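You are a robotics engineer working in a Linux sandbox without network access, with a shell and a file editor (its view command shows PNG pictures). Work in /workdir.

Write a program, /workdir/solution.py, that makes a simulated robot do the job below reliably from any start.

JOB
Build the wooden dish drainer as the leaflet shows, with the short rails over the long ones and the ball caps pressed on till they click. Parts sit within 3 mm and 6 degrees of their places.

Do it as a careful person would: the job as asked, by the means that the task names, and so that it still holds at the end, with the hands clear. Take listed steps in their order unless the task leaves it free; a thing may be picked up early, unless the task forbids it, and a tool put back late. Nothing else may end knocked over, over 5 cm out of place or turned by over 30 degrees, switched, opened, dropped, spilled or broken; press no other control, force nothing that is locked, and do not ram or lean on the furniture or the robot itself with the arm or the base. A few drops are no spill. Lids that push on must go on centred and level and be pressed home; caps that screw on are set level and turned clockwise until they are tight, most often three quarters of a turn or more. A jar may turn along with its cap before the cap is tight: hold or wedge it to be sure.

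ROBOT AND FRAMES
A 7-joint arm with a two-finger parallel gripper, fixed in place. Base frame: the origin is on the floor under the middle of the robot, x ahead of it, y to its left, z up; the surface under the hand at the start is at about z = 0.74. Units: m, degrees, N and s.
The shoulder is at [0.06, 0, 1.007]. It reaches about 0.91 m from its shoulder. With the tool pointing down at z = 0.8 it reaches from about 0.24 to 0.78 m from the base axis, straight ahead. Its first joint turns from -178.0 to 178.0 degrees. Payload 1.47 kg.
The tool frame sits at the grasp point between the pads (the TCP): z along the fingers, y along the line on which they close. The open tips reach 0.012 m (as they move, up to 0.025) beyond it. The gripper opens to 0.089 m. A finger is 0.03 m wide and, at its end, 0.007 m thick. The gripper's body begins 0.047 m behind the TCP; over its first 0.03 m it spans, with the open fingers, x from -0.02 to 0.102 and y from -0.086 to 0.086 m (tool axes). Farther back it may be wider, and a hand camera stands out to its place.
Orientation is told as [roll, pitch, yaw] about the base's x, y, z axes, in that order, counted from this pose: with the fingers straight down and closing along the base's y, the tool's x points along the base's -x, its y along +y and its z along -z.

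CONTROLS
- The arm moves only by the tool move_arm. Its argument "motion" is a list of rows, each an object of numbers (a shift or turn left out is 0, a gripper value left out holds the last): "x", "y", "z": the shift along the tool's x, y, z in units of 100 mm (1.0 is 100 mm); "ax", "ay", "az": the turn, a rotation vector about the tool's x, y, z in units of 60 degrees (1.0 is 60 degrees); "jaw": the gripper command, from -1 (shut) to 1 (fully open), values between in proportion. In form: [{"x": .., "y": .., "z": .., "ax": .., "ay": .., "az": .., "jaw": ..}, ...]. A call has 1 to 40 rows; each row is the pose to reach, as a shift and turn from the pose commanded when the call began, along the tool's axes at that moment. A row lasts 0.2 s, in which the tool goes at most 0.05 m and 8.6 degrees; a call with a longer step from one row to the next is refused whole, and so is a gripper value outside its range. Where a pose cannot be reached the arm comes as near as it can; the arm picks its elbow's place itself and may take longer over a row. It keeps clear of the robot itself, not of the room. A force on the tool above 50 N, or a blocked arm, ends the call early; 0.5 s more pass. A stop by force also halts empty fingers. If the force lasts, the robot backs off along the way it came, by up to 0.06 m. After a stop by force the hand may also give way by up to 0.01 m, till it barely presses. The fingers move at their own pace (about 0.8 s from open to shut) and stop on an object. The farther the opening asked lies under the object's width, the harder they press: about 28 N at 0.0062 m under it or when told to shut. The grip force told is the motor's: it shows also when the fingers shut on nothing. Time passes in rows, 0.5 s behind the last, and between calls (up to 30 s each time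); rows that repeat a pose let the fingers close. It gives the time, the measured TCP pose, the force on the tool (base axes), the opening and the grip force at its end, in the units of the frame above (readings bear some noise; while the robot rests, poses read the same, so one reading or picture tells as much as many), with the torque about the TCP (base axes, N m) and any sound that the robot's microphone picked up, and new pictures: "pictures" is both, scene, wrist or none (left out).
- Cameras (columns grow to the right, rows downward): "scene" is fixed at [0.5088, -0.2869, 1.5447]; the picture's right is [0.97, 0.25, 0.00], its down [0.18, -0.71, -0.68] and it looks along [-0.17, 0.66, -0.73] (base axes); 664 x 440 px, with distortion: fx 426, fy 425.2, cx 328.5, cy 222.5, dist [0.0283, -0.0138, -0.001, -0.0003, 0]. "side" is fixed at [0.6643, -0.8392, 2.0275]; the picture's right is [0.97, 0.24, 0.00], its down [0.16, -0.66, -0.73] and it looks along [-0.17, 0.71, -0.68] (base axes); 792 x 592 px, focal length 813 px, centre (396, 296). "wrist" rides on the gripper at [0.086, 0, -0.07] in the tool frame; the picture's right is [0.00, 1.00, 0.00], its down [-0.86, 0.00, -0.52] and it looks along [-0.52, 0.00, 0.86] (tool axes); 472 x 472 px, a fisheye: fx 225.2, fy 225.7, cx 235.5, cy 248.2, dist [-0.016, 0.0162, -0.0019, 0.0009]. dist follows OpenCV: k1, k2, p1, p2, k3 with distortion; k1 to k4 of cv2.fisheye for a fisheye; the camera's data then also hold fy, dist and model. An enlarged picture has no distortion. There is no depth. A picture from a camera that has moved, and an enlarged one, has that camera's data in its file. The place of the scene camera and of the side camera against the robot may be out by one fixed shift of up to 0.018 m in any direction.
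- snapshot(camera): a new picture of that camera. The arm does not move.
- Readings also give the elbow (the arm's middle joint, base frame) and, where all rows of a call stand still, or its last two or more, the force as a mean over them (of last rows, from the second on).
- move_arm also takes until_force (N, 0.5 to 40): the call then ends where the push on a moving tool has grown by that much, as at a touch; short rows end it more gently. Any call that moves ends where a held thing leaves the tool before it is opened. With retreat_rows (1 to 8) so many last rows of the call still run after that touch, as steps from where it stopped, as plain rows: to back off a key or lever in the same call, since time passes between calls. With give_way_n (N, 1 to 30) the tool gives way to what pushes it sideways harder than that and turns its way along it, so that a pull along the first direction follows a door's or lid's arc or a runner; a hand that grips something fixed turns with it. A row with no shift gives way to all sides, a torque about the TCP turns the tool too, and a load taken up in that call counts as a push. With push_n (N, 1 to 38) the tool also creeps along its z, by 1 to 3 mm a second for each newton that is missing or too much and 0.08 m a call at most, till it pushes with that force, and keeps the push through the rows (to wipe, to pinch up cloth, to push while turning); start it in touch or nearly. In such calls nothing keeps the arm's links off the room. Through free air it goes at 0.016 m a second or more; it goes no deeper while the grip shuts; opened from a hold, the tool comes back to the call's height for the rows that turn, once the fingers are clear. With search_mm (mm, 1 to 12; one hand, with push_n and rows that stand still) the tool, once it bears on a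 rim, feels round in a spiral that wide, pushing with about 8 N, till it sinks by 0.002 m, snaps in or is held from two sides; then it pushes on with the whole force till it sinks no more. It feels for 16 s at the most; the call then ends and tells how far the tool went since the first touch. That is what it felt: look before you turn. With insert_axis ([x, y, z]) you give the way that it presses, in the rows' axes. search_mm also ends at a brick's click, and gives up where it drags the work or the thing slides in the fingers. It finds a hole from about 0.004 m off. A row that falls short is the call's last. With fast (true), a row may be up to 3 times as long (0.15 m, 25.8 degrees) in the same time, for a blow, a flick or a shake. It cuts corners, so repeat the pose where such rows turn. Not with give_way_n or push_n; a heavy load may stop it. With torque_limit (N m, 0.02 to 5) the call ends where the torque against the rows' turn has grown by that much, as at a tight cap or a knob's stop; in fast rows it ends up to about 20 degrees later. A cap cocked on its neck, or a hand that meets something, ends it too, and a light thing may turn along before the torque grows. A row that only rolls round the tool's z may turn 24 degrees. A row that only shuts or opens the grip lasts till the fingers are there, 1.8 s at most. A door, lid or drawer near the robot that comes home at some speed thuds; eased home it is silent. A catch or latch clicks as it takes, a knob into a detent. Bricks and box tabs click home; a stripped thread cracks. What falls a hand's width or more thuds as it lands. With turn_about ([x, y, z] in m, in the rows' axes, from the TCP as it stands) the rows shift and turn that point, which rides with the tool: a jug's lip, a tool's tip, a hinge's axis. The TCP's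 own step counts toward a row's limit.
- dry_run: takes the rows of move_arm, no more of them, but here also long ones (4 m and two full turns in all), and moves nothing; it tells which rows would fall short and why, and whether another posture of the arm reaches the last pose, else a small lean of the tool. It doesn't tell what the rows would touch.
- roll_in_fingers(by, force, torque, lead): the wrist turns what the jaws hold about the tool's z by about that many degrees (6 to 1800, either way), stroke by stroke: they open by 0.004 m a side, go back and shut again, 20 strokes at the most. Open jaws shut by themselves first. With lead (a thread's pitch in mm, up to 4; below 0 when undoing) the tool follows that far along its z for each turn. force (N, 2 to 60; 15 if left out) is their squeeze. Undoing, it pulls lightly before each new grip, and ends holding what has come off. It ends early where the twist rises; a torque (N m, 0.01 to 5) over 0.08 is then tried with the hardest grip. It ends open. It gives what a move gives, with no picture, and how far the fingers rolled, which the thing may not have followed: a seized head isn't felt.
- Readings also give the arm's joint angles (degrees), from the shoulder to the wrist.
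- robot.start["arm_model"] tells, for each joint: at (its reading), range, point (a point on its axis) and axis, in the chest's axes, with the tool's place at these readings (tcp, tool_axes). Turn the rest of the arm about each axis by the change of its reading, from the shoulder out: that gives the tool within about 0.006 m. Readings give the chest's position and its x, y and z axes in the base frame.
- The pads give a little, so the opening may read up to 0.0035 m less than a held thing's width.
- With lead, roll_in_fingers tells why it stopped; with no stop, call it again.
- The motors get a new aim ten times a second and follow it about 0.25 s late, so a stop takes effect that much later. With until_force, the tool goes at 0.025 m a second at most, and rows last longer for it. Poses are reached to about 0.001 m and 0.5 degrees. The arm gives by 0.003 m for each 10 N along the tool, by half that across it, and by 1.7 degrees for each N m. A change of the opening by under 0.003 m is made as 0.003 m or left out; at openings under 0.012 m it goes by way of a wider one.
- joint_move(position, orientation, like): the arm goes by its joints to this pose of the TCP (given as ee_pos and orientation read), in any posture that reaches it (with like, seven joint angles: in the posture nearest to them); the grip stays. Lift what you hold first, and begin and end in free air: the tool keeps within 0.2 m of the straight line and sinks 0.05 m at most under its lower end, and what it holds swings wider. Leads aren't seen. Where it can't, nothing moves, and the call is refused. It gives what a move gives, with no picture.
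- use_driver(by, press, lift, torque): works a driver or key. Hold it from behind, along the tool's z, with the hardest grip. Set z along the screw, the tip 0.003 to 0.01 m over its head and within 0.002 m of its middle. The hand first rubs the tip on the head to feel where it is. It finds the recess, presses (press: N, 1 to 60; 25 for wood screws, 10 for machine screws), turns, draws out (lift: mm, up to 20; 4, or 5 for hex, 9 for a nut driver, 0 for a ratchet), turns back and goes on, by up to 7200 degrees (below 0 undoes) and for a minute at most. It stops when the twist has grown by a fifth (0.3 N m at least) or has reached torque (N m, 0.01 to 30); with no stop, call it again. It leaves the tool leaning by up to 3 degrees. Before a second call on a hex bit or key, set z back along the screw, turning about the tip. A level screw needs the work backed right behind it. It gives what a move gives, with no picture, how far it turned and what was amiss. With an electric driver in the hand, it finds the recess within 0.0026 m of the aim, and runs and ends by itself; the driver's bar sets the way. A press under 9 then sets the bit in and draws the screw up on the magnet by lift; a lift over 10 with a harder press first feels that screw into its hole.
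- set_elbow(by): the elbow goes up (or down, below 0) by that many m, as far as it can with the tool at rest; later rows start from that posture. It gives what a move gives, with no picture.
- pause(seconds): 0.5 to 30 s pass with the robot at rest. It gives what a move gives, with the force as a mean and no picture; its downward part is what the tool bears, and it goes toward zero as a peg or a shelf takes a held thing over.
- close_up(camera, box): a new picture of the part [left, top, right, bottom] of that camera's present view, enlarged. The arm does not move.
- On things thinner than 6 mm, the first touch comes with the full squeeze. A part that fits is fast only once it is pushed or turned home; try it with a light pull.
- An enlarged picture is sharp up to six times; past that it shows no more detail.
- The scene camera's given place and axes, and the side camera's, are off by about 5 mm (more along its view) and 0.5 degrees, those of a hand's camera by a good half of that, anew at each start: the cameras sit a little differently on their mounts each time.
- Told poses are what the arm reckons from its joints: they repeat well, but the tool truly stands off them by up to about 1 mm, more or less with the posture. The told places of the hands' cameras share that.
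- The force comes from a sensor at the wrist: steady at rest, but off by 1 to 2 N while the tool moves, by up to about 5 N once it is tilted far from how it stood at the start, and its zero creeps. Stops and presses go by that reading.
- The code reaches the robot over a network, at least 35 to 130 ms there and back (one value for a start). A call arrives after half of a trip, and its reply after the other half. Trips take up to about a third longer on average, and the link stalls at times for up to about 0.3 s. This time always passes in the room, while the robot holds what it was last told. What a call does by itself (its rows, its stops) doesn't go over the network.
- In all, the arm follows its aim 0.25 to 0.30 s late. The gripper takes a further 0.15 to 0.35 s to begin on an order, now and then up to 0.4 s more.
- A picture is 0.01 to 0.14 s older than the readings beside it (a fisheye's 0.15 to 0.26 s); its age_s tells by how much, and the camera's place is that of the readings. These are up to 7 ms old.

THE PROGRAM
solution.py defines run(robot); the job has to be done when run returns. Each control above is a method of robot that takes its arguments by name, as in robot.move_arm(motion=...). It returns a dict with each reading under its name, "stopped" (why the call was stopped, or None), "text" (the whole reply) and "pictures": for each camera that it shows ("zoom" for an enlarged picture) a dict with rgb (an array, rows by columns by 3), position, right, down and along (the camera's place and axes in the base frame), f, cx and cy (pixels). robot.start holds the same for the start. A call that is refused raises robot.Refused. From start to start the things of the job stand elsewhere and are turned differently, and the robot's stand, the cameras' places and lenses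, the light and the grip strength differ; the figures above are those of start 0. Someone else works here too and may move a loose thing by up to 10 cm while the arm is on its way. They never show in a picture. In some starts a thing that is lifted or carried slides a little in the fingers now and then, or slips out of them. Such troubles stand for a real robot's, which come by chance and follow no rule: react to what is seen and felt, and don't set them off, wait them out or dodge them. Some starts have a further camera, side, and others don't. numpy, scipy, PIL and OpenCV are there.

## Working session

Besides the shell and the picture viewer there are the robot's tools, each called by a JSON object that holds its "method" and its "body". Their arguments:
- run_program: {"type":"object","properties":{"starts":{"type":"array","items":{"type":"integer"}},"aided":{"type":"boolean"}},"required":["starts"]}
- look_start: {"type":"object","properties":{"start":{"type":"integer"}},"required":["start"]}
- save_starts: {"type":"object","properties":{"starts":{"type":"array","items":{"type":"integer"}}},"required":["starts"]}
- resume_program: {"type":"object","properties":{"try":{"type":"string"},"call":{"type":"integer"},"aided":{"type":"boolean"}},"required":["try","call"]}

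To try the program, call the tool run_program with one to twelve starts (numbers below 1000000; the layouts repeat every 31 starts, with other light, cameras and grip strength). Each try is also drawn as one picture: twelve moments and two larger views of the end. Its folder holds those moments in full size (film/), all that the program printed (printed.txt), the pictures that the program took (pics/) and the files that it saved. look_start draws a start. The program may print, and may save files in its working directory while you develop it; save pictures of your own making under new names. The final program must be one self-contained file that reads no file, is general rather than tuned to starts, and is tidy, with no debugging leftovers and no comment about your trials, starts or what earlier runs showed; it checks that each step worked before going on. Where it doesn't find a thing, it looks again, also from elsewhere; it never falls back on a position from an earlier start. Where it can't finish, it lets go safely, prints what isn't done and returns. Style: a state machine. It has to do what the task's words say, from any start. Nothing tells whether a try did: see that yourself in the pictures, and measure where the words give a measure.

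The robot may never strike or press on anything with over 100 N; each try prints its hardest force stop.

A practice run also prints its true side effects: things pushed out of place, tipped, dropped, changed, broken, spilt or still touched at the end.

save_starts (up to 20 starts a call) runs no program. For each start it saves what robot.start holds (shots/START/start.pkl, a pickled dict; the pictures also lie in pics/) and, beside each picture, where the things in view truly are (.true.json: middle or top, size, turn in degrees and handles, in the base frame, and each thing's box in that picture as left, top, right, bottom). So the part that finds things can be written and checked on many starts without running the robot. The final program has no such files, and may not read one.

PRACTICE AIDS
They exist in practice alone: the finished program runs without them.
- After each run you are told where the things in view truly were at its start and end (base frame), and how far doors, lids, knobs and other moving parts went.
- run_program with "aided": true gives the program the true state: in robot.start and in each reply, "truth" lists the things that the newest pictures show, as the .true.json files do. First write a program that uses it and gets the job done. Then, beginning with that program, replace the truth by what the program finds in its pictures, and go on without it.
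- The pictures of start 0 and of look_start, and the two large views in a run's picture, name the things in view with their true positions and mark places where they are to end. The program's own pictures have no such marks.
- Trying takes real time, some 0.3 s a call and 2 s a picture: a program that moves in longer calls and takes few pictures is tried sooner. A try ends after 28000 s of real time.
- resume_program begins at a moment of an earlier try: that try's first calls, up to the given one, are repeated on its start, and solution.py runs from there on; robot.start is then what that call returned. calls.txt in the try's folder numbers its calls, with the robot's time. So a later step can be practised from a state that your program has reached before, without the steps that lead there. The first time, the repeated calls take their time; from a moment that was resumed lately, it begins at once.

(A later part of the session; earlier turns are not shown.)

```bash
cd /workdir; cat dev/s3_edges.py dev/s4_arm.py
```

```text
# ---------------------------------------------------------------- solids and edge models

class Box:
    """An oriented box, used both as an obstacle and as something that blocks the view."""

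    def __init__(self, pose, low, high):
        low, high = np.array(low, float), np.array(high, float)
        self.pose = pose @ Pose((low + high) / 2)
        self.half = np.abs(high - low) / 2

    def moved(self, pose):
        return Box(pose @ self.pose, -self.half, self.half)

    def distance(self, points):
        q = np.abs((points - self.pose.p) @ self.pose.R) - self.half
        return np.linalg.norm(np.maximum(q, 0), axis=-1) + np.minimum(q.max(-1), 0)

    def wires(self, count):
        """Points along the box's twelve edges."""
        lines = np.array([[(t, a, b) for t in np.linspace(-1, 1, count)] for a in (1, -1) for b in (1, -1)])
        return self.pose(np.vstack([np.roll(lines, k, -1) for k in range(3)]).reshape(-1, 3) * self.half)

    def hides(self, eye, points, slack=0.002):
        start = (eye - self.pose.p) @ self.pose.R
        if np.all(np.abs(start) < self.half):
            return np.zeros(points.shape[:-1], bool)
        way = (points - eye) @ self.pose.R + 1e-12
        a, b = (-self.half - start) / way, (self.half - start) / way
        enter, leave = np.minimum(a, b).max(-1), np.maximum(a, b).min(-1)
        return (enter < leave) & (leave > 0) & (enter < 1 - slack / np.linalg.norm(way, axis=-1))


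BRIGHT, DARK, EITHER = 1.0, -1.0, 0.0


def edge_rows(points, tangents, outward, sign):
    """Edge samples as rows: point, tangent, outward direction, and whether the inside is BRIGHT or DARK."""
    points, tangents, outward = np.broadcast_arrays(points, tangents, outward)
    return np.column_stack([points, tangents, outward, np.full(len(points), sign)])


def line_edges(a, b, outward, sign, spacing):
    a, b = np.array(a, float), np.array(b, float)
    count = max(2, int(np.linalg.norm(b - a) / spacing))
    return edge_rows(a + np.outer((np.arange(count) + 0.5) / count, b - a), unit(b - a), outward, sign)


def arc_edges(centre, radius, sign, count=16, middle=0.0, span=360.0):
    angles = middle + span * ((np.arange(count) + 0.5) / count - 0.5)
    return edge_rows(np.array(centre) + radius * level(angles), level(angles + 90), level(angles), sign)


def rectangle_edges(length, width, z, sign, spacing, corner=0.002):
    a, b = length / 2, width / 2
    sides = [line_edges((corner - a, s * b, z), (a - corner, s * b, z), s * Y, sign, spacing) for s in (1, -1)]
    ends = [line_edges((s * a, corner - b, z), (s * a, b - corner, z), s * X, sign, spacing) for s in (1, -1)]
    return np.vstack(sides + ends)


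def place_edges(edges, pose):
    return np.column_stack([pose(edges[:, :3]), edges[:, 3:6] @ pose.R.T, edges[:, 6:9] @ pose.R.T, edges[:, 9]])


class Profile:
    """A turned shape: (radius, z) corners in mm, from the middle of its foot round to the axis again.

    `creases` are the corners whose circles also show where they are not part of the outline.
    """

    def __init__(self, corners, creases):
        self.corners = np.array(corners, float) / 1000
        self.creases = creases
        self.steps = np.diff(self.corners, axis=0)
        self.normals = unit(self.steps[:, ::-1] * [1, -1])
        self.radius, self.height = self.corners.max(0)
        self.solid = np.zeros((500, 140), np.uint8)
        cv2.fillPoly(self.solid, [np.round(self.corners * 4000 + [0, 4]).astype(np.int32)], 1)
        self.solid = cv2.erode(self.solid, np.ones((3, 3)))

    def edges(self, eye):
        """The edges that show from `eye`, given in the shape's own frame."""
        facing, away = bearing(eye), np.hypot(eye[0], eye[1]) + 1e-9
        rows = [self._circle(i, eye) for i in range(1, len(self.corners) - 1)]
        for (radius, z), step, (out, up) in zip(self.corners, self.steps, self.normals):
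            cosine = (radius * out - (eye[2] - z) * up) / (away * out) if out > 0.05 else 2.0
            if abs(cosine) < 1 and np.hypot(*step) > 0.003:
                for side in level(facing + np.array([-1, 1]) * np.degrees(np.arccos(cosine))):
                    start = radius * side + z * Z
                    rows.append(line_edges(start, start + step[0] * side + step[1] * Z, side, EITHER, 0.003))
        edges = np.vstack(rows)
        probes = edges[:, :3] + np.geomspace(0.001, 0.08, 24)[:, None, None] * unit(eye - edges[:, :3])
        cells = np.round(np.array([probes[..., 2] * 4000 + 4, np.hypot(probes[..., 0], probes[..., 1]) * 4000]))
        return edges[~ndimage.map_coordinates(self.solid, cells, order=0).any(0)]

    def _circle(self, i, eye):
        radius, z = self.corners[i]
        edges = arc_edges(z * Z, radius, EITHER, int(np.clip(3000 * radius, 24, 60)))
        sight = unit(eye - edges[:, :3])
        flat = np.column_stack([np.sum(sight * edges[:, 6:9], 1), sight[:, 2]])
        shown = np.sum(flat @ self.normals[i - 1:i + 1].T > 0, 1)
        clear = np.linalg.norm(np.cross(sight, edges[:, 3:6]), axis=1) > 0.3
        return edges[clear & ((shown == 1) | ((shown == 2) & (i in self.creases)))]


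# ---------------------------------------------------------------- finding and fitting

def ground_grid(centre, half, z, step):
    """Points of a level square, rows along y and columns along x."""
    ticks = np.arange(-half, half + step / 2, step)
    x, y = np.meshgrid(centre[0] + ticks, centre[1] + ticks)
    return np.stack([x, y, np.full_like(x, z)], -1)


def slope_map(views, grid, tint):
    """Direction of the brightness slope over a level grid, its strength saturating at 1 in each view."""
    total, weight = 0, 0
    for view in views:
        grey = np.log(view.sample(grid) @ tint + 12)
        grey[view.hidden(grid)] = np.nan
        slope = np.nan_to_num(np.dstack(np.gradient(grey)[::-1])).astype(np.float32)
        slope = cv2.GaussianBlur(slope, (0, 0), 0.7)
        trust = (np.isfinite(grey) / view.pixel_size(grid) ** 2)[..., None]
        total = total + trust * slope / (np.linalg.norm(slope, axis=-1, keepdims=True) + 0.04)
        weight = weight + trust
    return cv2.GaussianBlur((total / (weight + 1e-9)).astype(np.float32), (0, 0), 0.6)


def search_flat(views, edges, z, centre, half, yaws, step=0.0025, count=1, tint=(0, 0.5, 0.5)):
    """The best placements (score, pose) of a model of level edges within `half` of `centre`."""
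    size = int(np.linalg.norm(edges[:, :2], axis=1).max() / step) + 2
    scores = 0
    for height in np.unique(edges[:, 2]):
        grid = ground_grid(centre, half + size * step, z + height, step)
        slope, layer = slope_map(views, grid, np.array(tint, np.float32)), []
        for yaw in yaws:
            turned = place_edges(edges[edges[:, 2] == height], Pose(R=turn(Z, yaw)))
            cells = np.round(turned[:, :2] / step).astype(int) + size
            pattern = np.zeros((2 * size + 1, 2 * size + 1, 2), np.float32)
            np.add.at(pattern, (cells[:, 1], cells[:, 0]), -turned[:, 9:] * turned[:, 6:8] / len(edges))
            layer.append(cv2.matchTemplate(slope, pattern, cv2.TM_CCORR))
        scores = scores + np.array(layer)
    best, which = np.max(scores, 0), np.argmax(scores, 0)
    found = []
    for _ in range(count):
        row, col = np.unravel_index(np.argmax(best), best.shape)
        x, y, _ = grid[row + size, col + size]
        found.append((float(best[row, col]), Pose.flat(x, y, z, yaws[which[row, col]])))
        cv2.circle(best, (int(col), int(row)), int(0.02 / step), -1.0, -1)
    return found


def observe_edges(view, edges, reach):
    """Looks across each placed edge sample for the nearest strong edge in the picture.

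    Returns which samples are in sight, which of those showed an edge, and where the edges were seen.
    """
    points, tangents = edges[:, :3], edges[:, 3:6]
    across = unit(np.cross(tangents, points - view.eye))
    across *= np.sign(np.sum(across * edges[:, 6:9], -1, keepdims=True) + 1e-9)
    pixel = view.pixel_size(points)
    step = np.maximum(pixel * 0.6, reach / 14)
    ticks = np.arange(-18, 19)
    probes = points[:, None] + (step[:, None] * ticks)[..., None] * across[:, None]
    slide = (np.maximum(pixel, 0.0002)[:, None] * tangents)[:, None]
    profile = np.mean([view.sample(probes + k * slide) for k in (-1, 0, 1)], 0)
    in_sight = ~np.isnan(profile[:, 12:-12]).any((1, 2)) & ~view.hidden(points)
    profile = np.where(np.isnan(profile), np.nan_to_num(profile[:, 18:19]), profile)
    slope = ndimage.gaussian_filter1d(profile, 1.5, axis=1, order=1)
    slope /= ndimage.gaussian_filter1d(profile, 8, axis=1) + 20
    strength = np.where(edges[:, 9:] == EITHER, np.sqrt(np.mean(slope ** 2, -1)), -edges[:, 9:] * slope.mean(-1))
    offsets = np.abs(ticks) * step[:, None] / np.maximum(reach, 2 * pixel)[:, None]
    peaks = (strength >= np.roll(strength, 1, 1)) & (strength > np.roll(strength, -1, 1)) & (offsets <= 1)
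    merit = np.where(peaks, np.sqrt(np.maximum(strength, 0)) * (1 - 0.5 * offsets ** 2), 0)
    k = np.clip(np.argmax(merit, 1), 1, len(ticks) - 2)
    rows = np.arange(len(edges))
    before, top, after = (strength[rows, k + d] for d in (-1, 0, 1))
    shift = ticks[k] + np.clip((before - after) / (2 * (before - 2 * top + after) - 1e-9), -0.5, 0.5)
    seen = in_sight & (merit[rows, k] > 0) & (top > 0.009)
    return in_sight, seen, points + (shift * step)[:, None] * across


def edge_errors(eye, rays, edges):
    """How far each ray passes from its edge, in mm."""
    return np.sum(unit(np.cross(edges[:, 3:6], rays)) * (edges[:, :3] - eye), -1) * 1000


class Fit:
    """Fits an edge model to pictures.

    `model(eye)` gives the edges in the thing's frame; `spread` is how far (mm, degrees) the pose may be off
    along and about the axes of `frame` (by default its own), with 0 for what is known.
    """

    def __init__(self, model, pose, views, spread, reaches, frame=None):
        spread = np.array(spread, float)
        free = spread > 0
        frame = pose if frame is None else frame
        mount = frame.inverse() @ pose
        change = np.zeros(6)

        def posed(values):
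            change[free] = values
            return frame.nudged(change) @ mount

        def errors(values):
            guess = posed(values)
            return np.concatenate([edge_errors(view.eye, rays, place_edges(edges, guess)) / noise
                                   for view, edges, rays, noise in self.sightings])

        values = np.zeros(free.sum())
        for reach in reaches:
            self.pose = posed(values)
            in_sight = self._observe(model, views, reach)
            for _ in range(4):
                now = errors(values)
                slopes = np.array([errors(values + 0.01 * d) - now for d in np.eye(len(values))]).T / 0.01
                weights = 1 / (1 + (now / 1.5) ** 2) / 4
                stiffness = slopes.T @ (slopes * weights[:, None]) + np.diag(spread[free] ** -2.0)
                values = values - np.linalg.solve(stiffness, slopes.T @ (weights * now) + values / spread[free] ** 2)
        self.pose = posed(values)
        self.change = change
        self.doubt = np.zeros(6)
        self.doubt[free] = np.sqrt(np.diag(np.linalg.inv(stiffness)))
        self.support = int(np.sum(np.abs(errors(values)) < 2))
        self.share = self.support / max(in_sight, 12)

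    def _observe(self, model, views, reach):
        self.sightings, total = [], 0
        for view in views:
            edges = model(self.pose.inverse()(view.eye))
            in_sight, seen, points = observe_edges(view, place_edges(edges, self.pose), reach)
            noise = 1000 * np.maximum(view.pixel_size(points[seen]) * 0.3, max(reach / 8, 0.00012))
            self.sightings.append((view, edges[seen], unit(points[seen] - view.eye), noise))
            total += in_sight.sum()
        return total


# ---------------------------------------------------------------- the arm

UPPER_ARM, FOREARM, FOREARM_KINK, WRIST_OFFSET, HAND_LENGTH = 0.2977, 0.3512, 12.75, 0.076, 0.247
FULL_GAP = 0.0889
POINTING_DOWN = np.diag([-1.0, 1.0, -1.0])


def tip_reach(gap):
    """How far the finger tips stand beyond the TCP at an opening."""
    return np.sqrt(0.055 ** 2 - (gap / 2 - 0.009) ** 2) - 0.030


def hand_boxes(gap):
    """The hand's solids in the tool frame, fingers first."""
    tip, inner, here = tip_reach(gap), gap / 2, Pose()
    boxes = []
    for s in (1, -1):
        boxes += [Box(here, (-0.016, s * inner, tip - 0.011), (0.016, s * (inner + 0.0075), tip)),
                  Box(here, (-0.016, s * inner, tip - 0.038), (0.016, s * (inner + 0.015), tip - 0.010))]
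    for s in (1, -1):
        boxes += [Box(here, (-0.018, s * (inner + 0.004), tip - 0.055), (0.018, s * (inner + 0.026), tip - 0.036)),
                  Box(here, (-0.016, s * (inner + 0.004), -0.085), (0.016, s * (0.056 + gap / 3), tip - 0.052))]
    return boxes + [Box(here, (-0.021, -0.052, -0.080), (0.021, 0.052, -0.046)),
                    Box(here, (-0.038, -0.052, -0.170), (0.038, 0.052, -0.080)),
                    Box(here, (-0.064, -0.020, -0.120), (-0.030, 0.020, -0.076)),
                    Box(here, (0.068, -0.020, -0.105), (0.110, 0.020, -0.046)),
                    Box(here, (0.030, -0.010, -0.135), (0.090, 0.010, -0.085))]


def skin(boxes, spacing=0.011):
    """Points spread over the surfaces of boxes."""
    points = []
    for box in boxes:
        ticks = [np.linspace(-h, h, max(2, int(np.ceil(2 * h / spacing)) + 1)) for h in box.half]
        grid = np.stack(np.meshgrid(*ticks), -1).reshape(-1, 3)
        points.append(box.pose(grid[np.any(np.isclose(np.abs(grid), box.half), 1)]))
    return np.vstack(points)


class Posture:
    """How the arm stands, with its elbow up, for a tool pose."""

    def __init__(self, shoulder, pose):
        axis = pose.R[:, 2]
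        self.flange = pose.p - HAND_LENGTH * axis
        forearm = unit((self.flange - shoulder) * [1, 1, 0])
        for _ in range(6):
            offset = unit(forearm - (forearm @ axis) * axis)
            self.wrist = self.flange - WRIST_OFFSET * offset
            way = self.wrist - shoulder
            self.span = np.linalg.norm(way)
            out = unit(way * [1, 1, 0])
            cosine = (UPPER_ARM ** 2 + self.span ** 2 - FOREARM ** 2) / (2 * UPPER_ARM * self.span)
            rise = np.arcsin(way[2] / self.span) + np.arccos(np.clip(cosine, -1, 1))
            self.elbow = shoulder + UPPER_ARM * (np.cos(rise) * out + np.sin(rise) * Z)
            dip = np.arctan2((self.wrist - self.elbow)[2], (self.wrist - self.elbow) @ out) - np.radians(FOREARM_KINK)
            forearm = np.cos(dip) * out + np.sin(dip) * Z
        self.bend = np.degrees(np.arccos(forearm @ axis))
        self.swivel = np.degrees(np.arccos(np.clip(np.cross(axis, offset) @ np.cross(out, Z), -1, 1)))
        self.roll = np.degrees(np.arctan2(-offset @ pose.R[:, 1], offset @ pose.R[:, 0]))

    @property
    def easy(self):
        """Within reach and well away from the joints' limits and the wrist's dead point."""
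        return 0.19 < self.span < 0.636 and 18 < self.bend < 150 and self.swivel < 85 and abs(self.roll) < 155

    @property
    def possible(self):
        """Good enough to pass through."""
        return 0.17 < self.span < 0.642 and 10 < self.bend < 160 and self.swivel < 100 and abs(self.roll) < 168

    def spine(self):
        """Points along the middle of the wrist and forearm."""
        return np.vstack([np.linspace(self.flange, self.wrist, 3), np.linspace(self.wrist, self.elbow, 6)])


class Arm:
    """Moves the tool in the base frame and keeps the latest readings."""

    def __init__(self, robot):
        self.robot = robot
        self.shoulder = np.array(robot.start["chest position"]) + robot.start["arm_model"]["point"][1]
        self.jaw = 1.0
        self.read(robot.start)
        self.aim = self.pose

    def read(self, reply):
        turned = Rotation.from_euler("xyz", reply["orientation"], degrees=True).as_matrix()
        self.pose = Pose(reply["ee_pos"], turned @ POINTING_DOWN)
        self.force = np.array(reply.get("mean force", reply["wrist_force"]))
        self.torque = np.array(reply["wrist_torque"])
        self.gap = reply["finger_gap"]
        self.joints = np.array(reply["joint angles"])
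        self.reply = reply

    def posture(self, pose):
        return Posture(self.shoulder, pose)

    def polar(self, pose):
        """A pose as bearing, radius, height, lean (two) and twist, all told from the shoulder's axis."""
        out = pose.p - self.shoulder
        local = turn(Z, -bearing(out)) @ pose.R
        lean = unit(np.cross(-Z, local[:, 2])) * angle_between(-Z, local[:, 2])
        twist = bearing(Rotation.from_rotvec(-lean, degrees=True).apply(local[:, 0]))
        return np.array([bearing(out), np.hypot(out[0], out[1]), pose.p[2], lean[0], lean[1], twist])

    def from_polar(self, polar):
        heading, radius, z, lean_x, lean_y, twist = polar
        lean = Rotation.from_rotvec([lean_x, lean_y, 0], degrees=True).as_matrix()
        return Pose(at_height(self.shoulder + radius * level(heading), z), turn(Z, heading) @ lean @ tool_axes(twist))

    def run(self, poses, **options):
        """Sends poses as rows. Returns why the arm stopped early, or None."""
        for first in range(0, len(poses), 40):
            batch, back = poses[first:first + 40], self.aim.inverse()
            rows = []
            for pose in batch:
                step = back @ pose
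                values = np.r_[step.p * 10, Rotation.from_matrix(step.R).as_rotvec(degrees=True) / 60]
                rows.append(dict(zip(("x", "y", "z", "ax", "ay", "az"), values.tolist()), jaw=self.jaw))
            self.read(self.robot.move_arm(motion=rows, **options))
            stopped = self.reply["stopped"]
            if stopped and "on the row's line" in stopped:
                way = unit(batch[-1].p - self.aim.p)
                self.aim = Pose(self.aim.p + way * (way @ (self.pose.p - self.aim.p)), batch[-1].R)
            elif stopped or "push_n" in options or "give_way_n" in options:
                self.aim = self.pose
            else:
                self.aim = batch[-1]
            if stopped:
                return stopped
        return None

    def resync(self):
        """At rest in free air: draws the reckoned aim to within the joints' play of the measured pose."""
        shift, swing = self.aim.p - self.pose.p, Rotation.from_matrix(self.pose.R.T @ self.aim.R).as_rotvec(True)
        self.aim = self.pose.nudged(np.r_[0, 0, 0, swing.clip(-0.15, 0.15)]).shifted(shift.clip(-0.0004, 0.0004))

    def line(self, goal, step=0.02, rest=0, **options):
        """A straight move in rows of at most `step`, then `rest` rows standing still."""
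        distance, angle = self.aim.gap_to(goal)
        count = int(max(1, np.ceil(distance / step), np.ceil(angle / 5)))
        swing = Rotation.from_matrix(self.aim.R.T @ goal.R).as_rotvec()
        poses = [Pose(self.aim.p + t * (goal.p - self.aim.p), self.aim.R @ Rotation.from_rotvec(t * swing).as_matrix())
                 for t in np.arange(1, count + 1) / count]
        return self.run(poses + [goal] * rest, **options)

    def press(self, force, rows, **options):
        """Bears straight down with a steady force."""
        return self.run([self.aim] * rows, push_n=force, insert_axis=(-self.aim.R[2]).tolist(), **options)

    def ease(self, idle):
        """Backs off till the force is back at `idle`, its reading in free air."""
        for _ in range(4):
            load = self.force - idle
            if np.linalg.norm(load) < 1.5:
                break
            self.line(self.aim.shifted(load * [0.00015, 0.00015, 0.0005]), 0.005, rest=2)
        self.resync()

    def set_gap(self, gap):
        self.jaw = float(np.clip(2 * gap / FULL_GAP - 1, -1, 1))

    def grip(self, gap):
        """Opens or shuts the fingers at rest."""
        self.set_gap(gap)
        self.run([self.aim] * 3)

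    def jump(self, goal):
        """Goes to a pose by the joints, into the elbow-up posture."""
        angles = Rotation.from_matrix(goal.R @ POINTING_DOWN).as_euler("xyz", degrees=True)
        heading, *_, twist = self.polar(goal)
        self.read(self.robot.joint_move(position=goal.p.tolist(), orientation=angles.tolist(),
                                        like=[float(heading), -15, 0, 115, 0, 65, float(-twist)]))
        self.aim = self.pose if self.reply["stopped"] else goal
```

```bash
cd /workdir; cat dev/s5_things.py dev/s6_pilot.py
```

```text
# ---------------------------------------------------------------- the kit (metres)

TABLE = 0.74
BOARD_TOP, TRAY_TOP = TABLE + 0.024, TABLE + 0.012
HOLE_DEPTH = BLOCK_HEIGHT = 0.018
HERE = Pose()

PEG_HOLES = [(x, y) for y in (0.04, -0.04) for x in (-0.088, -0.044, 0.0)]
CORNER_HOLES = [(x, y) for y in (0.102, -0.102) for x in (-0.132, 0.132)]
RECESS, RECESS_RADIUS = (0.072, 0.0), 0.0303
TRAY_PEGS = [(x, y) for y in (-0.018, 0.042) for x in (-0.07, 0.0, 0.07)]
TRAY_POSTS = [(x, 0.122) for x in (-0.087, -0.029, 0.029, 0.087)]

BOARD_EDGES = np.vstack([rectangle_edges(0.3, 0.24, 0, BRIGHT, 0.01), arc_edges((*RECESS, 0), RECESS_RADIUS, DARK, 32)]
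                        + [arc_edges((x, y, 0), 0.0072, DARK, 16) for x, y in PEG_HOLES + CORNER_HOLES])
TRAY_EDGES = rectangle_edges(0.236, 0.324, 0, DARK, 0.01, corner=0.016)
LEAFLET_TOP = np.array([0, 0.15, 0.26])
LEAFLET_EDGES = np.vstack([line_edges(-0.21 * X, 0.21 * X, -Y, BRIGHT, 0.012)]
                          + [edge_rows(np.outer(np.repeat([0.1, 0.3, 0.5, 0.7], 3), LEAFLET_TOP) + 0.21 * s * X,
                                       unit(LEAFLET_TOP), s * X, BRIGHT) for s in (1, -1)])


def round_boxes(radius, low, high):
    """Boxes that together fill an upright cylinder."""
    if radius < 0.008:
        return [Box(HERE, (-radius, -radius, low), (radius, radius, high))]
    return [Box(Pose.flat(0, 0, 0, yaw), (-radius, -0.41 * radius, low), (radius, 0.41 * radius, high))
            for yaw in (0, 45, 90, 135)]


def overshoot_marks(axis, across, half_length, radius):
    """Marks just past both ends of a long thing, where its outline must not run on."""
    return np.array([[*(end * (half_length + beyond) * axis + side * radius * across), *axis, -0.025]
                     for end in (1, -1) for side in (1, -1) for beyond in (0.011, 0.023)])


class Grasp:
    """The tool's pose in a part's frame: the point `contact` lies `depth` from the tips and `aside` along the pads."""

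    def __init__(self, kind, contact, lean, depth, aside=0.0, cost=0.0):
        self.tool = Pose(contact, tool_axes(0, lean)) @ Pose((-aside, 0, depth - tip_reach(kind.width)))
        self.cost = cost


class Kind:
    """What all parts of one sort share.

    `grasps` serve to seat a part and `shifts` to set it down elsewhere; `spins` leave its shape unchanged;
    `spine` holds distances from its middle along its `axis`, and its radii there.
    """

    is_round = True
    is_green = False

    def sag(self, axes):
        """How far each station of the spine reaches below the part's middle."""
        along, radii = self.spine
        return radii * np.sqrt(np.clip(1 - axes[..., 2:] ** 2, 0, 1)) - along * axes[..., 2:]

    def resting_height(self, relief, middles, axes):
        """The lowest that the middle can lie, for many placements."""
        stations = middles[:, None] + self.spine[0][:, None] * axes[:, None]
        return np.max(relief.ground(stations) + self.sag(axes), 1)


class Turned(Kind):
    """A turned part; its frame is at its foot, with z along it. `sections` (radius, from z, to z) enclose it."""

    axis = Z

    def __init__(self, name, profile, sections, mark_count):
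        self.name, self.edges, self.height, self.length = name, profile.edges, profile.height, profile.height
        self.width = 2 * profile.radius
        self.opening = min(self.width + 0.018, FULL_GAP)
        self.middle = self.height / 2 * Z
        self.boxes = [box for section in sections for box in round_boxes(*np.array(section) / 1000)]
        self.spins = [Pose(R=turn(Z, angle)) for angle in range(0, 360, 15)]
        stations = np.vstack([np.linspace(a, b, 2 + int(abs(b[1] - a[1]) / 0.015))[1:]
                              for a, b in zip(profile.corners, profile.corners[1:])])
        self.spine = stations[:, 1] - self.height / 2, stations[:, 0]
        sketches = [profile.edges(self.middle + 0.22 * turn(Y, angle) @ Z) for angle in range(2, 180, 4)]
        usual = np.mean([len(edges) for edges in sketches])
        self.marks = np.array([np.column_stack([edges[np.linspace(0, len(edges) - 1, mark_count).astype(int), :6],
                                                np.full(mark_count, len(edges) / usual / mark_count)])
                               for edges in sketches])
        self.marks[..., :3] -= self.middle

    def pose_at(self, middle, axis):
        return Pose(middle, axes_along(axis)) @ Pose(-self.middle)

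    def outline(self, middles, axes, eye):
        """Points, tangents and weights of the edges that show from `eye`, for many placements."""
        side = unit(np.cross(axes, eye - middles))
        frames = np.stack([np.cross(side, axes), side, axes], 1)
        marks = self.marks[np.minimum(angle_between(axes, eye - middles) // 4, 44).astype(int)]
        return middles[:, None] + marks[..., :3] @ frames, marks[..., 3:6] @ frames, marks[..., 6]


class Rod(Turned):
    """A long turned part that is held `hold` above its foot."""

    def __init__(self, name, profile, sections, hold, leans, reversible=False, is_green=False):
        super().__init__(name, profile, sections, 26)
        self.is_green = is_green
        if reversible:
            self.spins += [Pose(self.height * Z, turn(X, 180)) @ spin for spin in self.spins]
        beyond = overshoot_marks(Z, Y, self.height / 2, sections[0][0] / 1000)
        self.marks = np.concatenate([self.marks, np.broadcast_to(beyond, (len(self.marks), *beyond.shape))], 1)
        self.grasps = [Grasp(self, hold * Z, lean, 0.014, cost=abs(lean) / 30) for lean in leans]
        holds = np.arange(hold, 0.03, -0.019)
        self.shifts = [Grasp(self, z * Z, lean, depth, aside, cost=(hold - z) * 20 + abs(aside) * 200)
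                       for z in holds for lean, depth, aside in self.slants(profile.radius)]

    @staticmethod
    def slants(radius):
        """(lean, depth, aside) that keep the fingers' corners off the ground when the rod lies flat."""
        found = [(lean, 0.012, 0.0) for lean in (0, 20, 40, -20)]
        for lean in (-90, -75, -55, -45, -35, -30, 55, 65, 70, 75, 80, 90):
            tip = np.radians(90 - abs(lean))
            for room in (min(radius - 0.0017, 0.02), 0.004):
                depth = min(0.014, max(0.003, room / 2), room) if tip else min(room, 0.014)
                overhang = np.clip((room - depth * np.cos(tip)) / (np.sin(tip) + 1e-9), 0, 0.016) if tip else 0.016
                found.append((lean, depth, np.sign(lean) * (0.016 - overhang)))
        return found

    @staticmethod
    def likely_axes(rng, count):
        """Directions in which a dropped rod tends to lie."""
        draw = rng.random(count)
        rise = np.select([draw < 0.1, draw < 0.55, draw < 0.85], [89.9, 0, rng.normal(0, 12, count)],
                         rng.uniform(-80, 80, count))
        return unit(level(rng.uniform(0, 360, count)) + np.tan(np.radians(rise))[:, None] * Z)

    @staticmethod
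    def unrest(tilt):
        """The cost of setting a rod down at a tilt, for the sake of what remains to do."""
        return 0.0 if tilt < 1 else 70.0 if abs(tilt - 90) < 1 else np.inf


class Cap(Turned):
    is_green = True

    def __init__(self):
        dome = [(13 * np.cos(a), 12.3 + 13 * np.sin(a)) for a in np.radians(range(0, 91, 15))]
        profile = Profile([(0, 12), (4.7, 12), (4.7, 0), (9, 0), (12.2, 5)] + dome, (2, 3, 4))
        super().__init__("ball cap", profile, [(13, 0, 25.3)], 64)
        self.grasps = [Grasp(self, self.middle, lean, depth, aside - lean * 0.00012,
                             abs(lean) / 25 + abs(aside) * 200 + (0.008 - depth) * 500)
                       for lean in (0, 10, 20, 30, 40, -10) for depth in (0.008, 0.005) for aside in (0, 0.007, -0.007)]
        self.shifts = [Grasp(self, self.middle, lean, 0.005, aside, abs(aside + 0.003) * 150)
                       for lean in range(-180, 180, 5) for aside in (-0.007, -0.003, 0.002, 0.007)]

    @staticmethod
    def likely_axes(rng, count):
        return unit(np.where(rng.random((count, 1)) < 0.05, Z + 0.001 * X, rng.normal(size=(count, 3))))

    @staticmethod
    def unrest(tilt):
        """Up to a small tilt a cap drops onto its flat; above that it has to be turned again."""
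        return tilt / 4 if tilt < 16 else 20 + tilt / 2


class Rail(Kind):
    """A flat bar with a hole at each end; its frame is under its middle, with x along it."""

    axis = X
    spins = [HERE, Pose(R=turn(Z, 180))]
    is_round = False
    width, height, opening = 0.024, 0.010, 0.042

    def __init__(self, name, length):
        self.name, self.length = name, length
        self.middle = self.height / 2 * Z
        self.boxes = [Box(HERE, (-length / 2, -0.012, 0), (length / 2, 0.012, self.height))]
        self.spine = np.linspace(-0.5, 0.5, 31) * length, self.height / 2
        self.holes = [s * (length / 2 - 0.014) for s in (1, -1)]
        self.top_edges = self._face(self.height, 0.005, 24)
        face = self._face(self.height / 2, 0.03, 4)[:, :6]
        self.marks = np.vstack([np.column_stack([face, np.full(len(face), 1 / len(face))]),
                                overshoot_marks(X, Y, length / 2, 0.012)])
        self.grasps = [Grasp(self, (x, 0, 0.005), lean, depth, -0.0002 * lean,
                             abs(x - 0.03) * 20 + abs(lean) / 30 + (0.008 - depth) * 600)
                       for x in (-0.04, 0.0, 0.03, 0.045) for lean in (0, 10, 20, 30, -10) for depth in (0.008, 0.003)]
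        self.shifts = [Grasp(self, (x, 0, 0.005), lean, 0.003, -0.0003 * lean, abs(x) * 40 + abs(lean) / 30)
                       for x in np.linspace(-0.4, 0.4, 9) * length for lean in (0, 15, 30, -15)]

    def _face(self, z, spacing, count):
        return np.vstack([rectangle_edges(self.length, self.width, z, BRIGHT, spacing)]
                         + [arc_edges((x, 0, z), 0.005, DARK, count) for x in self.holes])

    def edges(self, eye):
        return self.top_edges

    def pose_at(self, middle, axis):
        return Pose(middle, axes_along(axis) @ turn(Y, -90)) @ Pose(-self.middle)

    def outline(self, middles, axes, eye):
        side = unit(np.cross(Z, axes))
        frames = np.stack([axes, side, np.cross(axes, side)], 1)
        return middles[:, None] + self.marks[:, :3] @ frames, self.marks[:, 3:6] @ frames, self.marks[:, 6]

    @staticmethod
    def likely_axes(rng, count):
        slope = rng.normal(0, 0.2, (count, 1)) * (rng.random((count, 1)) < 0.6)
        return unit(level(rng.uniform(0, 360, count)) + slope * Z)

    @staticmethod
    def unrest(tilt):
        return 0.0 if tilt < 1 else np.inf


PEG = Rod("peg", Profile([(0, 0), (4.5, 0), (6, 1.5), (6, 108.5), (4.5, 110), (0, 110)], (4,)),
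          [(6, 0, 110)], 0.094, (0, 10, 20, 30, -10), reversible=True)
POST = Rod("post", Profile([(0, 0), (4.5, 0), (6, 1.5), (6, 16), (10, 16), (10, 62), (4.5, 62), (4.5, 91.5), (3, 93),
                            (0, 93)], (5, 8)),
           [(6, 0, 16), (10, 16, 62), (4.5, 62, 93)], 0.047, (0, 10, 20, 30, 40, -10))
POT = Rod("cutlery pot", Profile([(0, 0), (29.5, 0), (29.5, 110), (27, 110), (27, 3), (0, 3)], (2, 3)),
          [(29.5, 0, 110)], 0.096, (0, 10, -10), is_green=True)
CAP = Cap()
LONG_RAIL, SHORT_RAIL = Rail("long rail", 0.292), Rail("short rail", 0.232)

TRAY_RODS = [(PEG, Pose((x, y, 0))) for x, y in TRAY_PEGS] + [(POST, Pose((x, y, 0.002))) for x, y in TRAY_POSTS]
TRAY_RAILS = [(kind, Pose.flat(x, 0, 0.01, 90))
              for kind, x in zip((LONG_RAIL, SHORT_RAIL) * 2, (-0.084, -0.028, 0.028, 0.084))]


class Seat:
    """A part's place in the board's frame, and how far above it the part first meets its hole or pin."""

    def __init__(self, kind, pose, entry):
        self.kind, self.pose, self.entry = kind, pose, entry


SEATS = ([Seat(PEG, Pose((x, y, -HOLE_DEPTH)), HOLE_DEPTH) for x, y in PEG_HOLES]
         + [Seat(POST, Pose((x, y, -0.016)), 0.016) for x, y in CORNER_HOLES]
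         + [Seat(LONG_RAIL, Pose((0, y, 0.046)), 0.031) for y in (0.102, -0.102)]
         + [Seat(SHORT_RAIL, Pose.flat(x, 0, 0.056, 90), 0.021) for x in (-0.132, 0.132)]
         + [Seat(CAP, Pose((x, y, 0.066)), 0.011) for x, y in CORNER_HOLES]
         + [Seat(POT, Pose((*RECESS, -HOLE_DEPTH)), HOLE_DEPTH)])


class Base:
    """The board or a tray. Its frame is on its top face; `spots` are places on it where a part can be set down."""

    def __init__(self, name, top, extents, spots):
        self.name, self.top, self.spots = name, top, np.array(spots)
        self.shape = [Box(HERE, low, high) for low, high in extents]
        self.pose = None

    def boxes(self):
        return [box.moved(self.pose) for box in self.shape] if self.pose else []


class Part:
    """One piece of the kit: where it is believed to be, whether that is well known, and its seat once it is in."""

    def __init__(self, kind, pose, base=None, known=True):
        self.kind, self.pose, self.base, self.known = kind, pose, base, known
        self.seat = None

    @property
    def middle(self):
        return self.pose(self.kind.middle)

    @property
    def tilt(self):
        return angle_between(self.pose.R[:, 2], Z)

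    def boxes(self):
        return [box.moved(self.pose) for box in self.kind.boxes]


class World:
    """What is known about the things on the table."""

    def __init__(self):
        plate = ((-0.118, -0.162, -0.012), (0.118, 0.162, 0))
        self.board = Base("board", BOARD_TOP, [((-0.15, -0.12, -0.024), (0.15, 0.12, 0))],
                          [(x, y, 0) for x in (-0.066, 0.03, 0.085) for y in (-0.07, 0.07)])
        self.peg_tray = Base("peg tray", TRAY_TOP, [plate, ((-0.088, -0.036, 0), (0.088, 0.060, BLOCK_HEIGHT)),
                                                    ((-0.105, 0.105, 0), (0.105, 0.139, BLOCK_HEIGHT))],
                             [(x, -0.085, 0) for x in (-0.07, 0, 0.07)]
                             + [(x, 0.012, BLOCK_HEIGHT) for x in (-0.035, 0.035)])
        self.rail_tray = Base("rail tray", TRAY_TOP,
                              [plate] + [((-0.107, y - 0.005, 0), (0.107, y + 0.005, 0.01)) for y in (0.07, -0.07)],
                              [(x, y, 0) for x in (-0.07, 0, 0.07) for y in (-0.115, 0, 0.115)])
        self.bases = [self.board, self.peg_tray, self.rail_tray]
        self.leaflet = None
        self.parts = []

    def stock(self):
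        """Lists the parts that come on the trays."""
        for base, kit in ((self.peg_tray, TRAY_RODS), (self.rail_tray, TRAY_RAILS)):
            self.parts += [Part(kind, base.pose @ pose, base) for kind, pose in kit]

    def edges(self, base):
        """The level edges by which a base, with what it still carries, is recognised."""
        if base is self.board:
            return BOARD_EDGES
        kit = TRAY_RODS if base is self.peg_tray else TRAY_RAILS
        rows = [TRAY_EDGES]
        for kind, pose in kit:
            there = not self.parts or any(part.base is base and part.pose.gap_to(base.pose @ pose)[0] < 0.01
                                          for part in self.parts)
            if there and kind.is_round:
                radius, z = (0.006, 0.110) if kind is PEG else (0.010, 0.062)
                rows.append(arc_edges(pose(z * Z), radius, BRIGHT, 10))
            elif there:
                rows.append(place_edges(kind.top_edges[::2], pose))
            elif kind.is_round:
                rows.append(arc_edges(at_height(pose.p, BLOCK_HEIGHT), 0.0072, DARK, 10))
        return np.vstack(rows)

    def low_solids(self):
        return [box for base in self.bases for box in base.boxes()]

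    def standing_solids(self, *left_out):
        leaflet = [Box(self.leaflet, (-0.215, 0.15 * t - 0.004, 0), (0.215, 0.17, 0.26 * t + 0.026))
                   for t in np.arange(0, 1, 0.1)] if self.leaflet else []
        return leaflet + [box for part in self.parts if part not in left_out for box in part.boxes()]

    def solids(self, *left_out):
        return self.low_solids() + self.standing_solids(*left_out)

    def floor(self):
        """The relief of the bare table, board and trays."""
        relief = Relief(self.low_solids())
        relief.dig(self.board.pose((*RECESS, -HOLE_DEPTH)), RECESS_RADIUS)
        return relief

    def cups(self):
        """The mouths of the holes in the peg tray's blocks; they cradle a ball."""
        return self.peg_tray.pose([(x, y, BLOCK_HEIGHT) for x, y in TRAY_PEGS + TRAY_POSTS])

    def move(self, base, pose):
        """Takes a new pose for a base; what it carries goes along."""
        for part in self.parts:
            if part.base is base:
                part.pose = pose @ base.pose.inverse() @ part.pose
        base.pose = pose


class Relief:
    """A height map of the obstacles, widened by several margins. All approaches are from straight above."""

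    CELL, CELLS = 0.002, 1100
    MARGINS = (0.0, 0.002, 0.006, 0.012, 0.024)

    def __init__(self, boxes):
        top = np.full((self.CELLS, self.CELLS), TABLE, np.float32)
        for corners in sorted((piece.wires(2) for box in boxes for piece in self._pieces(box)),
                              key=lambda corners: corners[:, 2].max()):
            cv2.fillConvexPoly(top, cv2.convexHull(self.cells(corners)), float(corners[:, 2].max()))
        sizes = [2 * round(margin / self.CELL) + 1 for margin in self.MARGINS]
        self.maps = [cv2.dilate(top, cv2.getStructuringElement(cv2.MORPH_ELLIPSE, (n, n))) for n in sizes]

    @staticmethod
    def _pieces(box):
        """A sloping box cut into short lengths, so that its low end does not count as high."""
        longest = np.eye(3)[np.argmax(box.half)]
        count = 8 if 0.05 < abs(box.pose.R[2] @ longest) < 0.95 else 1
        half = box.half * (1 - longest + longest / count)
        return [Box(box.pose @ Pose((2 * k + 1 - count) * half * longest), -half, half) for k in range(count)]

    def dig(self, centre, radius):
        cv2.circle(self.maps[0], self.cells(centre).tolist(), round(radius / self.CELL), float(centre[2]), -1)

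    def cells(self, points):
        return np.clip(np.round(points[..., :2] / self.CELL + self.CELLS / 2), 0, self.CELLS - 1).astype(np.int32)

    def ground(self, points, grade=0):
        cells = self.cells(points)
        return self.maps[grade][cells[..., 1], cells[..., 0]]

    def headroom(self, points, grade=-1):
        return np.min(points[:, 2] - self.ground(points, grade))

    def grade(self, points):
        """How many of the margins the points keep."""
        return sum(self.headroom(points, grade) > 0.0008 for grade in range(len(self.MARGINS)))


# ---------------------------------------------------------------- planning moves

class Setback(Exception):
    """A step could not be carried out as planned."""


class Pilot:
    """Chooses tool poses that keep clear of things, and takes the arm from one to the next."""

    HEADROOM = 0.02
    GRADE_COST = (np.inf, 50.0, 8.0, 2.5, 0.6, 0.0)

    def __init__(self, arm, world):
        self.arm, self.world = arm, world
        self.load = self.grip = None

    def cloud(self, *gaps):
        """Points on the hand at some openings, in the tool frame."""
        return skin([box for gap in gaps for box in hand_boxes(gap)])

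    def carried_boxes(self):
        """The hand and its load, in the tool frame."""
        load = [box.moved(self.grip) for box in self.load.kind.boxes] if self.load else []
        return hand_boxes(self.arm.gap) + load

    def lifted(self, pose, cloud, relief):
        """The pose raised until it is in free air."""
        return pose.shifted(max(0.0, self.HEADROOM - relief.headroom(pose(cloud))) * Z)

    def cost(self, pose, cloud, relief, rise):
        """How awkward a pose is, with a straight lift by `rise`; infinite if it is not to be used."""
        if pose.R[2, 2] > -0.1 or abs(pose.R[2, 1]) > 0.45:
            return np.inf
        low = self.arm.posture(pose)
        if not low.possible:
            return np.inf
        high = self.arm.posture(pose.shifted(rise * Z))
        if not high.possible or relief.headroom(low.spine()) < 0.09:
            return np.inf
        strain = max(0.0, max(low.span, high.span) - 0.615) * 100 + max(0.0, 30 - min(low.bend, high.bend)) / 10
        strain += abs(low.roll) / 120 + low.swivel / 60 + (0 if low.easy and high.easy else 25)
        return strain + self.GRADE_COST[relief.grade(pose(cloud))]

    def best_hold(self, kind, pose, grasp, cloud, relief, rise):
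        """The cheapest (cost, tool pose) for a grasp on a part at a pose, over the part's symmetries."""
        tools = [pose @ spin @ grasp.tool for spin in kind.spins]
        return min(((self.cost(tool, cloud, relief, rise), tool) for tool in tools), key=lambda option: option[0])

    def plan_seating(self, part, goal):
        """The (cost, tool pose) for taking a part so that it can also be put at `goal`."""
        kind = part.kind
        cloud, relief = self.cloud(kind.width, kind.opening), Relief(self.world.solids(part))
        best, choice = np.inf, None
        for grasp in sorted(kind.grasps, key=lambda grasp: grasp.cost):
            if grasp.cost < best:
                cost, tool = self.best_hold(kind, part.pose, grasp, cloud, relief, 0.07)
                if grasp.cost + cost < best:
                    cost += grasp.cost + self.best_hold(kind, goal, grasp, cloud, relief, 0.07)[0]
                    if cost < best:
                        best, choice = cost, tool
        return best, choice

    def plan_shift(self, part):
        """The (cost, tool pose for taking, tool pose for setting down) that leave a part as upright as can be."""
        kind = part.kind
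        cloud, relief = self.cloud(kind.width, kind.opening), Relief(self.world.solids(part))
        options = []
        for pose in [part.pose] + [CAP.pose_at(part.middle, Z)] * (kind is CAP):
            for grasp in kind.shifts:
                cost, tool = self.best_hold(kind, pose, grasp, cloud, relief, 0.06)
                grip = grasp.tool.inverse() if pose is part.pose else tool.inverse() @ part.pose
                for lean in range(-30, 91, 5) if np.isfinite(cost) else ():
                    tilt = angle_between(tool_axes(0, lean) @ grip.R[:, 2], Z)
                    total = cost + grasp.cost + kind.unrest(tilt) + abs(lean) / 30 + 15 * (pose is not part.pose)
                    options.append((total, tool, grip, lean))
        best = (np.inf, None, None)
        for cost, tool, grip, lean in sorted(options, key=lambda option: option[0])[:60]:
            if cost < best[0] - 1:
                extra, rest = self._resting_place(part, grip, lean, cloud, relief)
                best = min(best, (cost + extra, tool, rest), key=lambda option: option[0])
        return best

    def _resting_place(self, part, grip, lean, cloud, relief):
        """The cheapest (cost, tool pose) that sets a held part down with the tool at a lean."""
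        kind, best = part.kind, (np.inf, None)
        held = Pose(R=tool_axes(0, lean)) @ grip
        spots = [(0.0, spot) for spot in self.world.cups()] if kind is CAP else []
        if kind is not CAP or angle_between(held.R[:, 2], Z) < 16:
            spots += [(4.0, spot) for base in self.world.bases for spot in base.pose(base.spots)]
        stance = Pose(kind.sag(held.R @ kind.axis).max() * Z - held(kind.middle), tool_axes(0, lean))
        drop = np.clip(0.0015 - stance(cloud)[:, 2].min(), 0, 0.005 * (kind is CAP))
        body = grip(skin(kind.boxes)) if kind is not CAP else grip(kind.middle[None])
        for cost, spot in spots:
            cost += 4 * np.linalg.norm(spot - part.middle) + 300 * drop
            if cost < best[0] and relief.ground(spot, 3) < spot[2] + 0.001:
                for heading in range(0, 360, 20):
                    tool = Pose(spot + drop * Z, turn(Z, heading)) @ stance
                    if relief.headroom(tool(body), 2) > -0.003:
                        best = min(best, (cost + self.cost(tool, cloud, relief, 0.06), tool), key=lambda o: o[0])
        return best

    def placing_pose(self, goal):
        """The tool pose that puts the load, as it sits in the hand now, at `goal`; or None."""
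        kind = self.load.kind
        cloud, relief = self.cloud(kind.width, kind.opening), Relief(self.world.solids(self.load))
        tools = [goal @ spin @ self.grip.inverse() for spin in kind.spins]
        costs = [self.cost(tool, cloud, relief, 0.06) for tool in tools]
        return tools[np.argmin(costs)] if np.isfinite(min(costs)) else None

    def route(self, goal, cloud, relief):
        """Rows that swing the tool round the base to `goal`, over whatever stands between; or None."""
        start, end = self.arm.polar(self.arm.aim), self.arm.polar(goal)
        end[0] = start[0] + wrap(end[0] - start[0])
        t = np.linspace(0, 1, 31)[:, None]
        for pull in (0.0, 0.15, 0.4, 0.7, 1.0):
            path = start + t * (end - start)
            homing = pull * np.sin(np.pi * t).clip(0) ** 0.7
            path[:, 1:2] += homing * (0.46 - path[:, 1:2])
            path[:, 3:5] *= 1 - homing ** 2
            floor = np.array([self.lifted(self.arm.from_polar(point), cloud, relief).p[2] for point in path])
            floor = np.minimum(np.maximum.accumulate(floor), np.maximum.accumulate(floor[::-1])[::-1])
            path[:, 2] = np.maximum(floor, np.maximum(np.r_[floor[0], floor[:-1]], np.r_[floor[1:], floor[-1]]))
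            path = np.vstack([start, path, end])
            poses = [self.arm.from_polar(point) for point in path]
            if all(self.arm.posture(pose).possible for pose in poses[1:]):
                return self._pace(path, poses)
        return None

    def _pace(self, path, poses):
        """Cuts a path into rows, starting and ending gently."""
        steps = np.array([a.gap_to(b) for a, b in zip(poses, poses[1:])]) / [0.03, 6.5]
        marks = np.r_[0, np.cumsum(steps.max(1) + 1e-6)]
        count = int(marks[-1]) + 3
        speed = np.minimum(1, np.minimum(np.arange(1, count + 1), np.arange(count, 0, -1)) / 2.5)
        times = np.cumsum(speed) / speed.sum() * marks[-1]
        return [self.arm.from_polar(point) for point in np.array([np.interp(times, marks, c) for c in path.T]).T]

    def travel(self, goal, gap=None):
        """Goes to the free air at or over a pose and comes to rest there, opening the fingers to `gap`."""
        cloud = skin(self.carried_boxes() + (hand_boxes(gap) if gap else []))
        relief = Relief(self.world.solids(self.load))
        goal = self.lifted(goal, cloud, relief)
        rows = self.route(goal, cloud, relief)
        if rows is None:
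            raise Setback("no free way")
        if gap:
            self.arm.set_gap(gap)
        stopped = self.arm.run(rows + [goal] * 2)
        if stopped:
            raise Setback(stopped)
        self.arm.resync()

    def rise(self, least=0.0):
        """Straight up into free air."""
        start = self.arm.aim.shifted(least * Z)
        goal = self.lifted(start, skin(self.carried_boxes()), Relief(self.world.solids(self.load)))
        stopped = self.arm.line(goal, 0.012, rest=2)
        if stopped:
            raise Setback(stopped)
        self.arm.resync()
```

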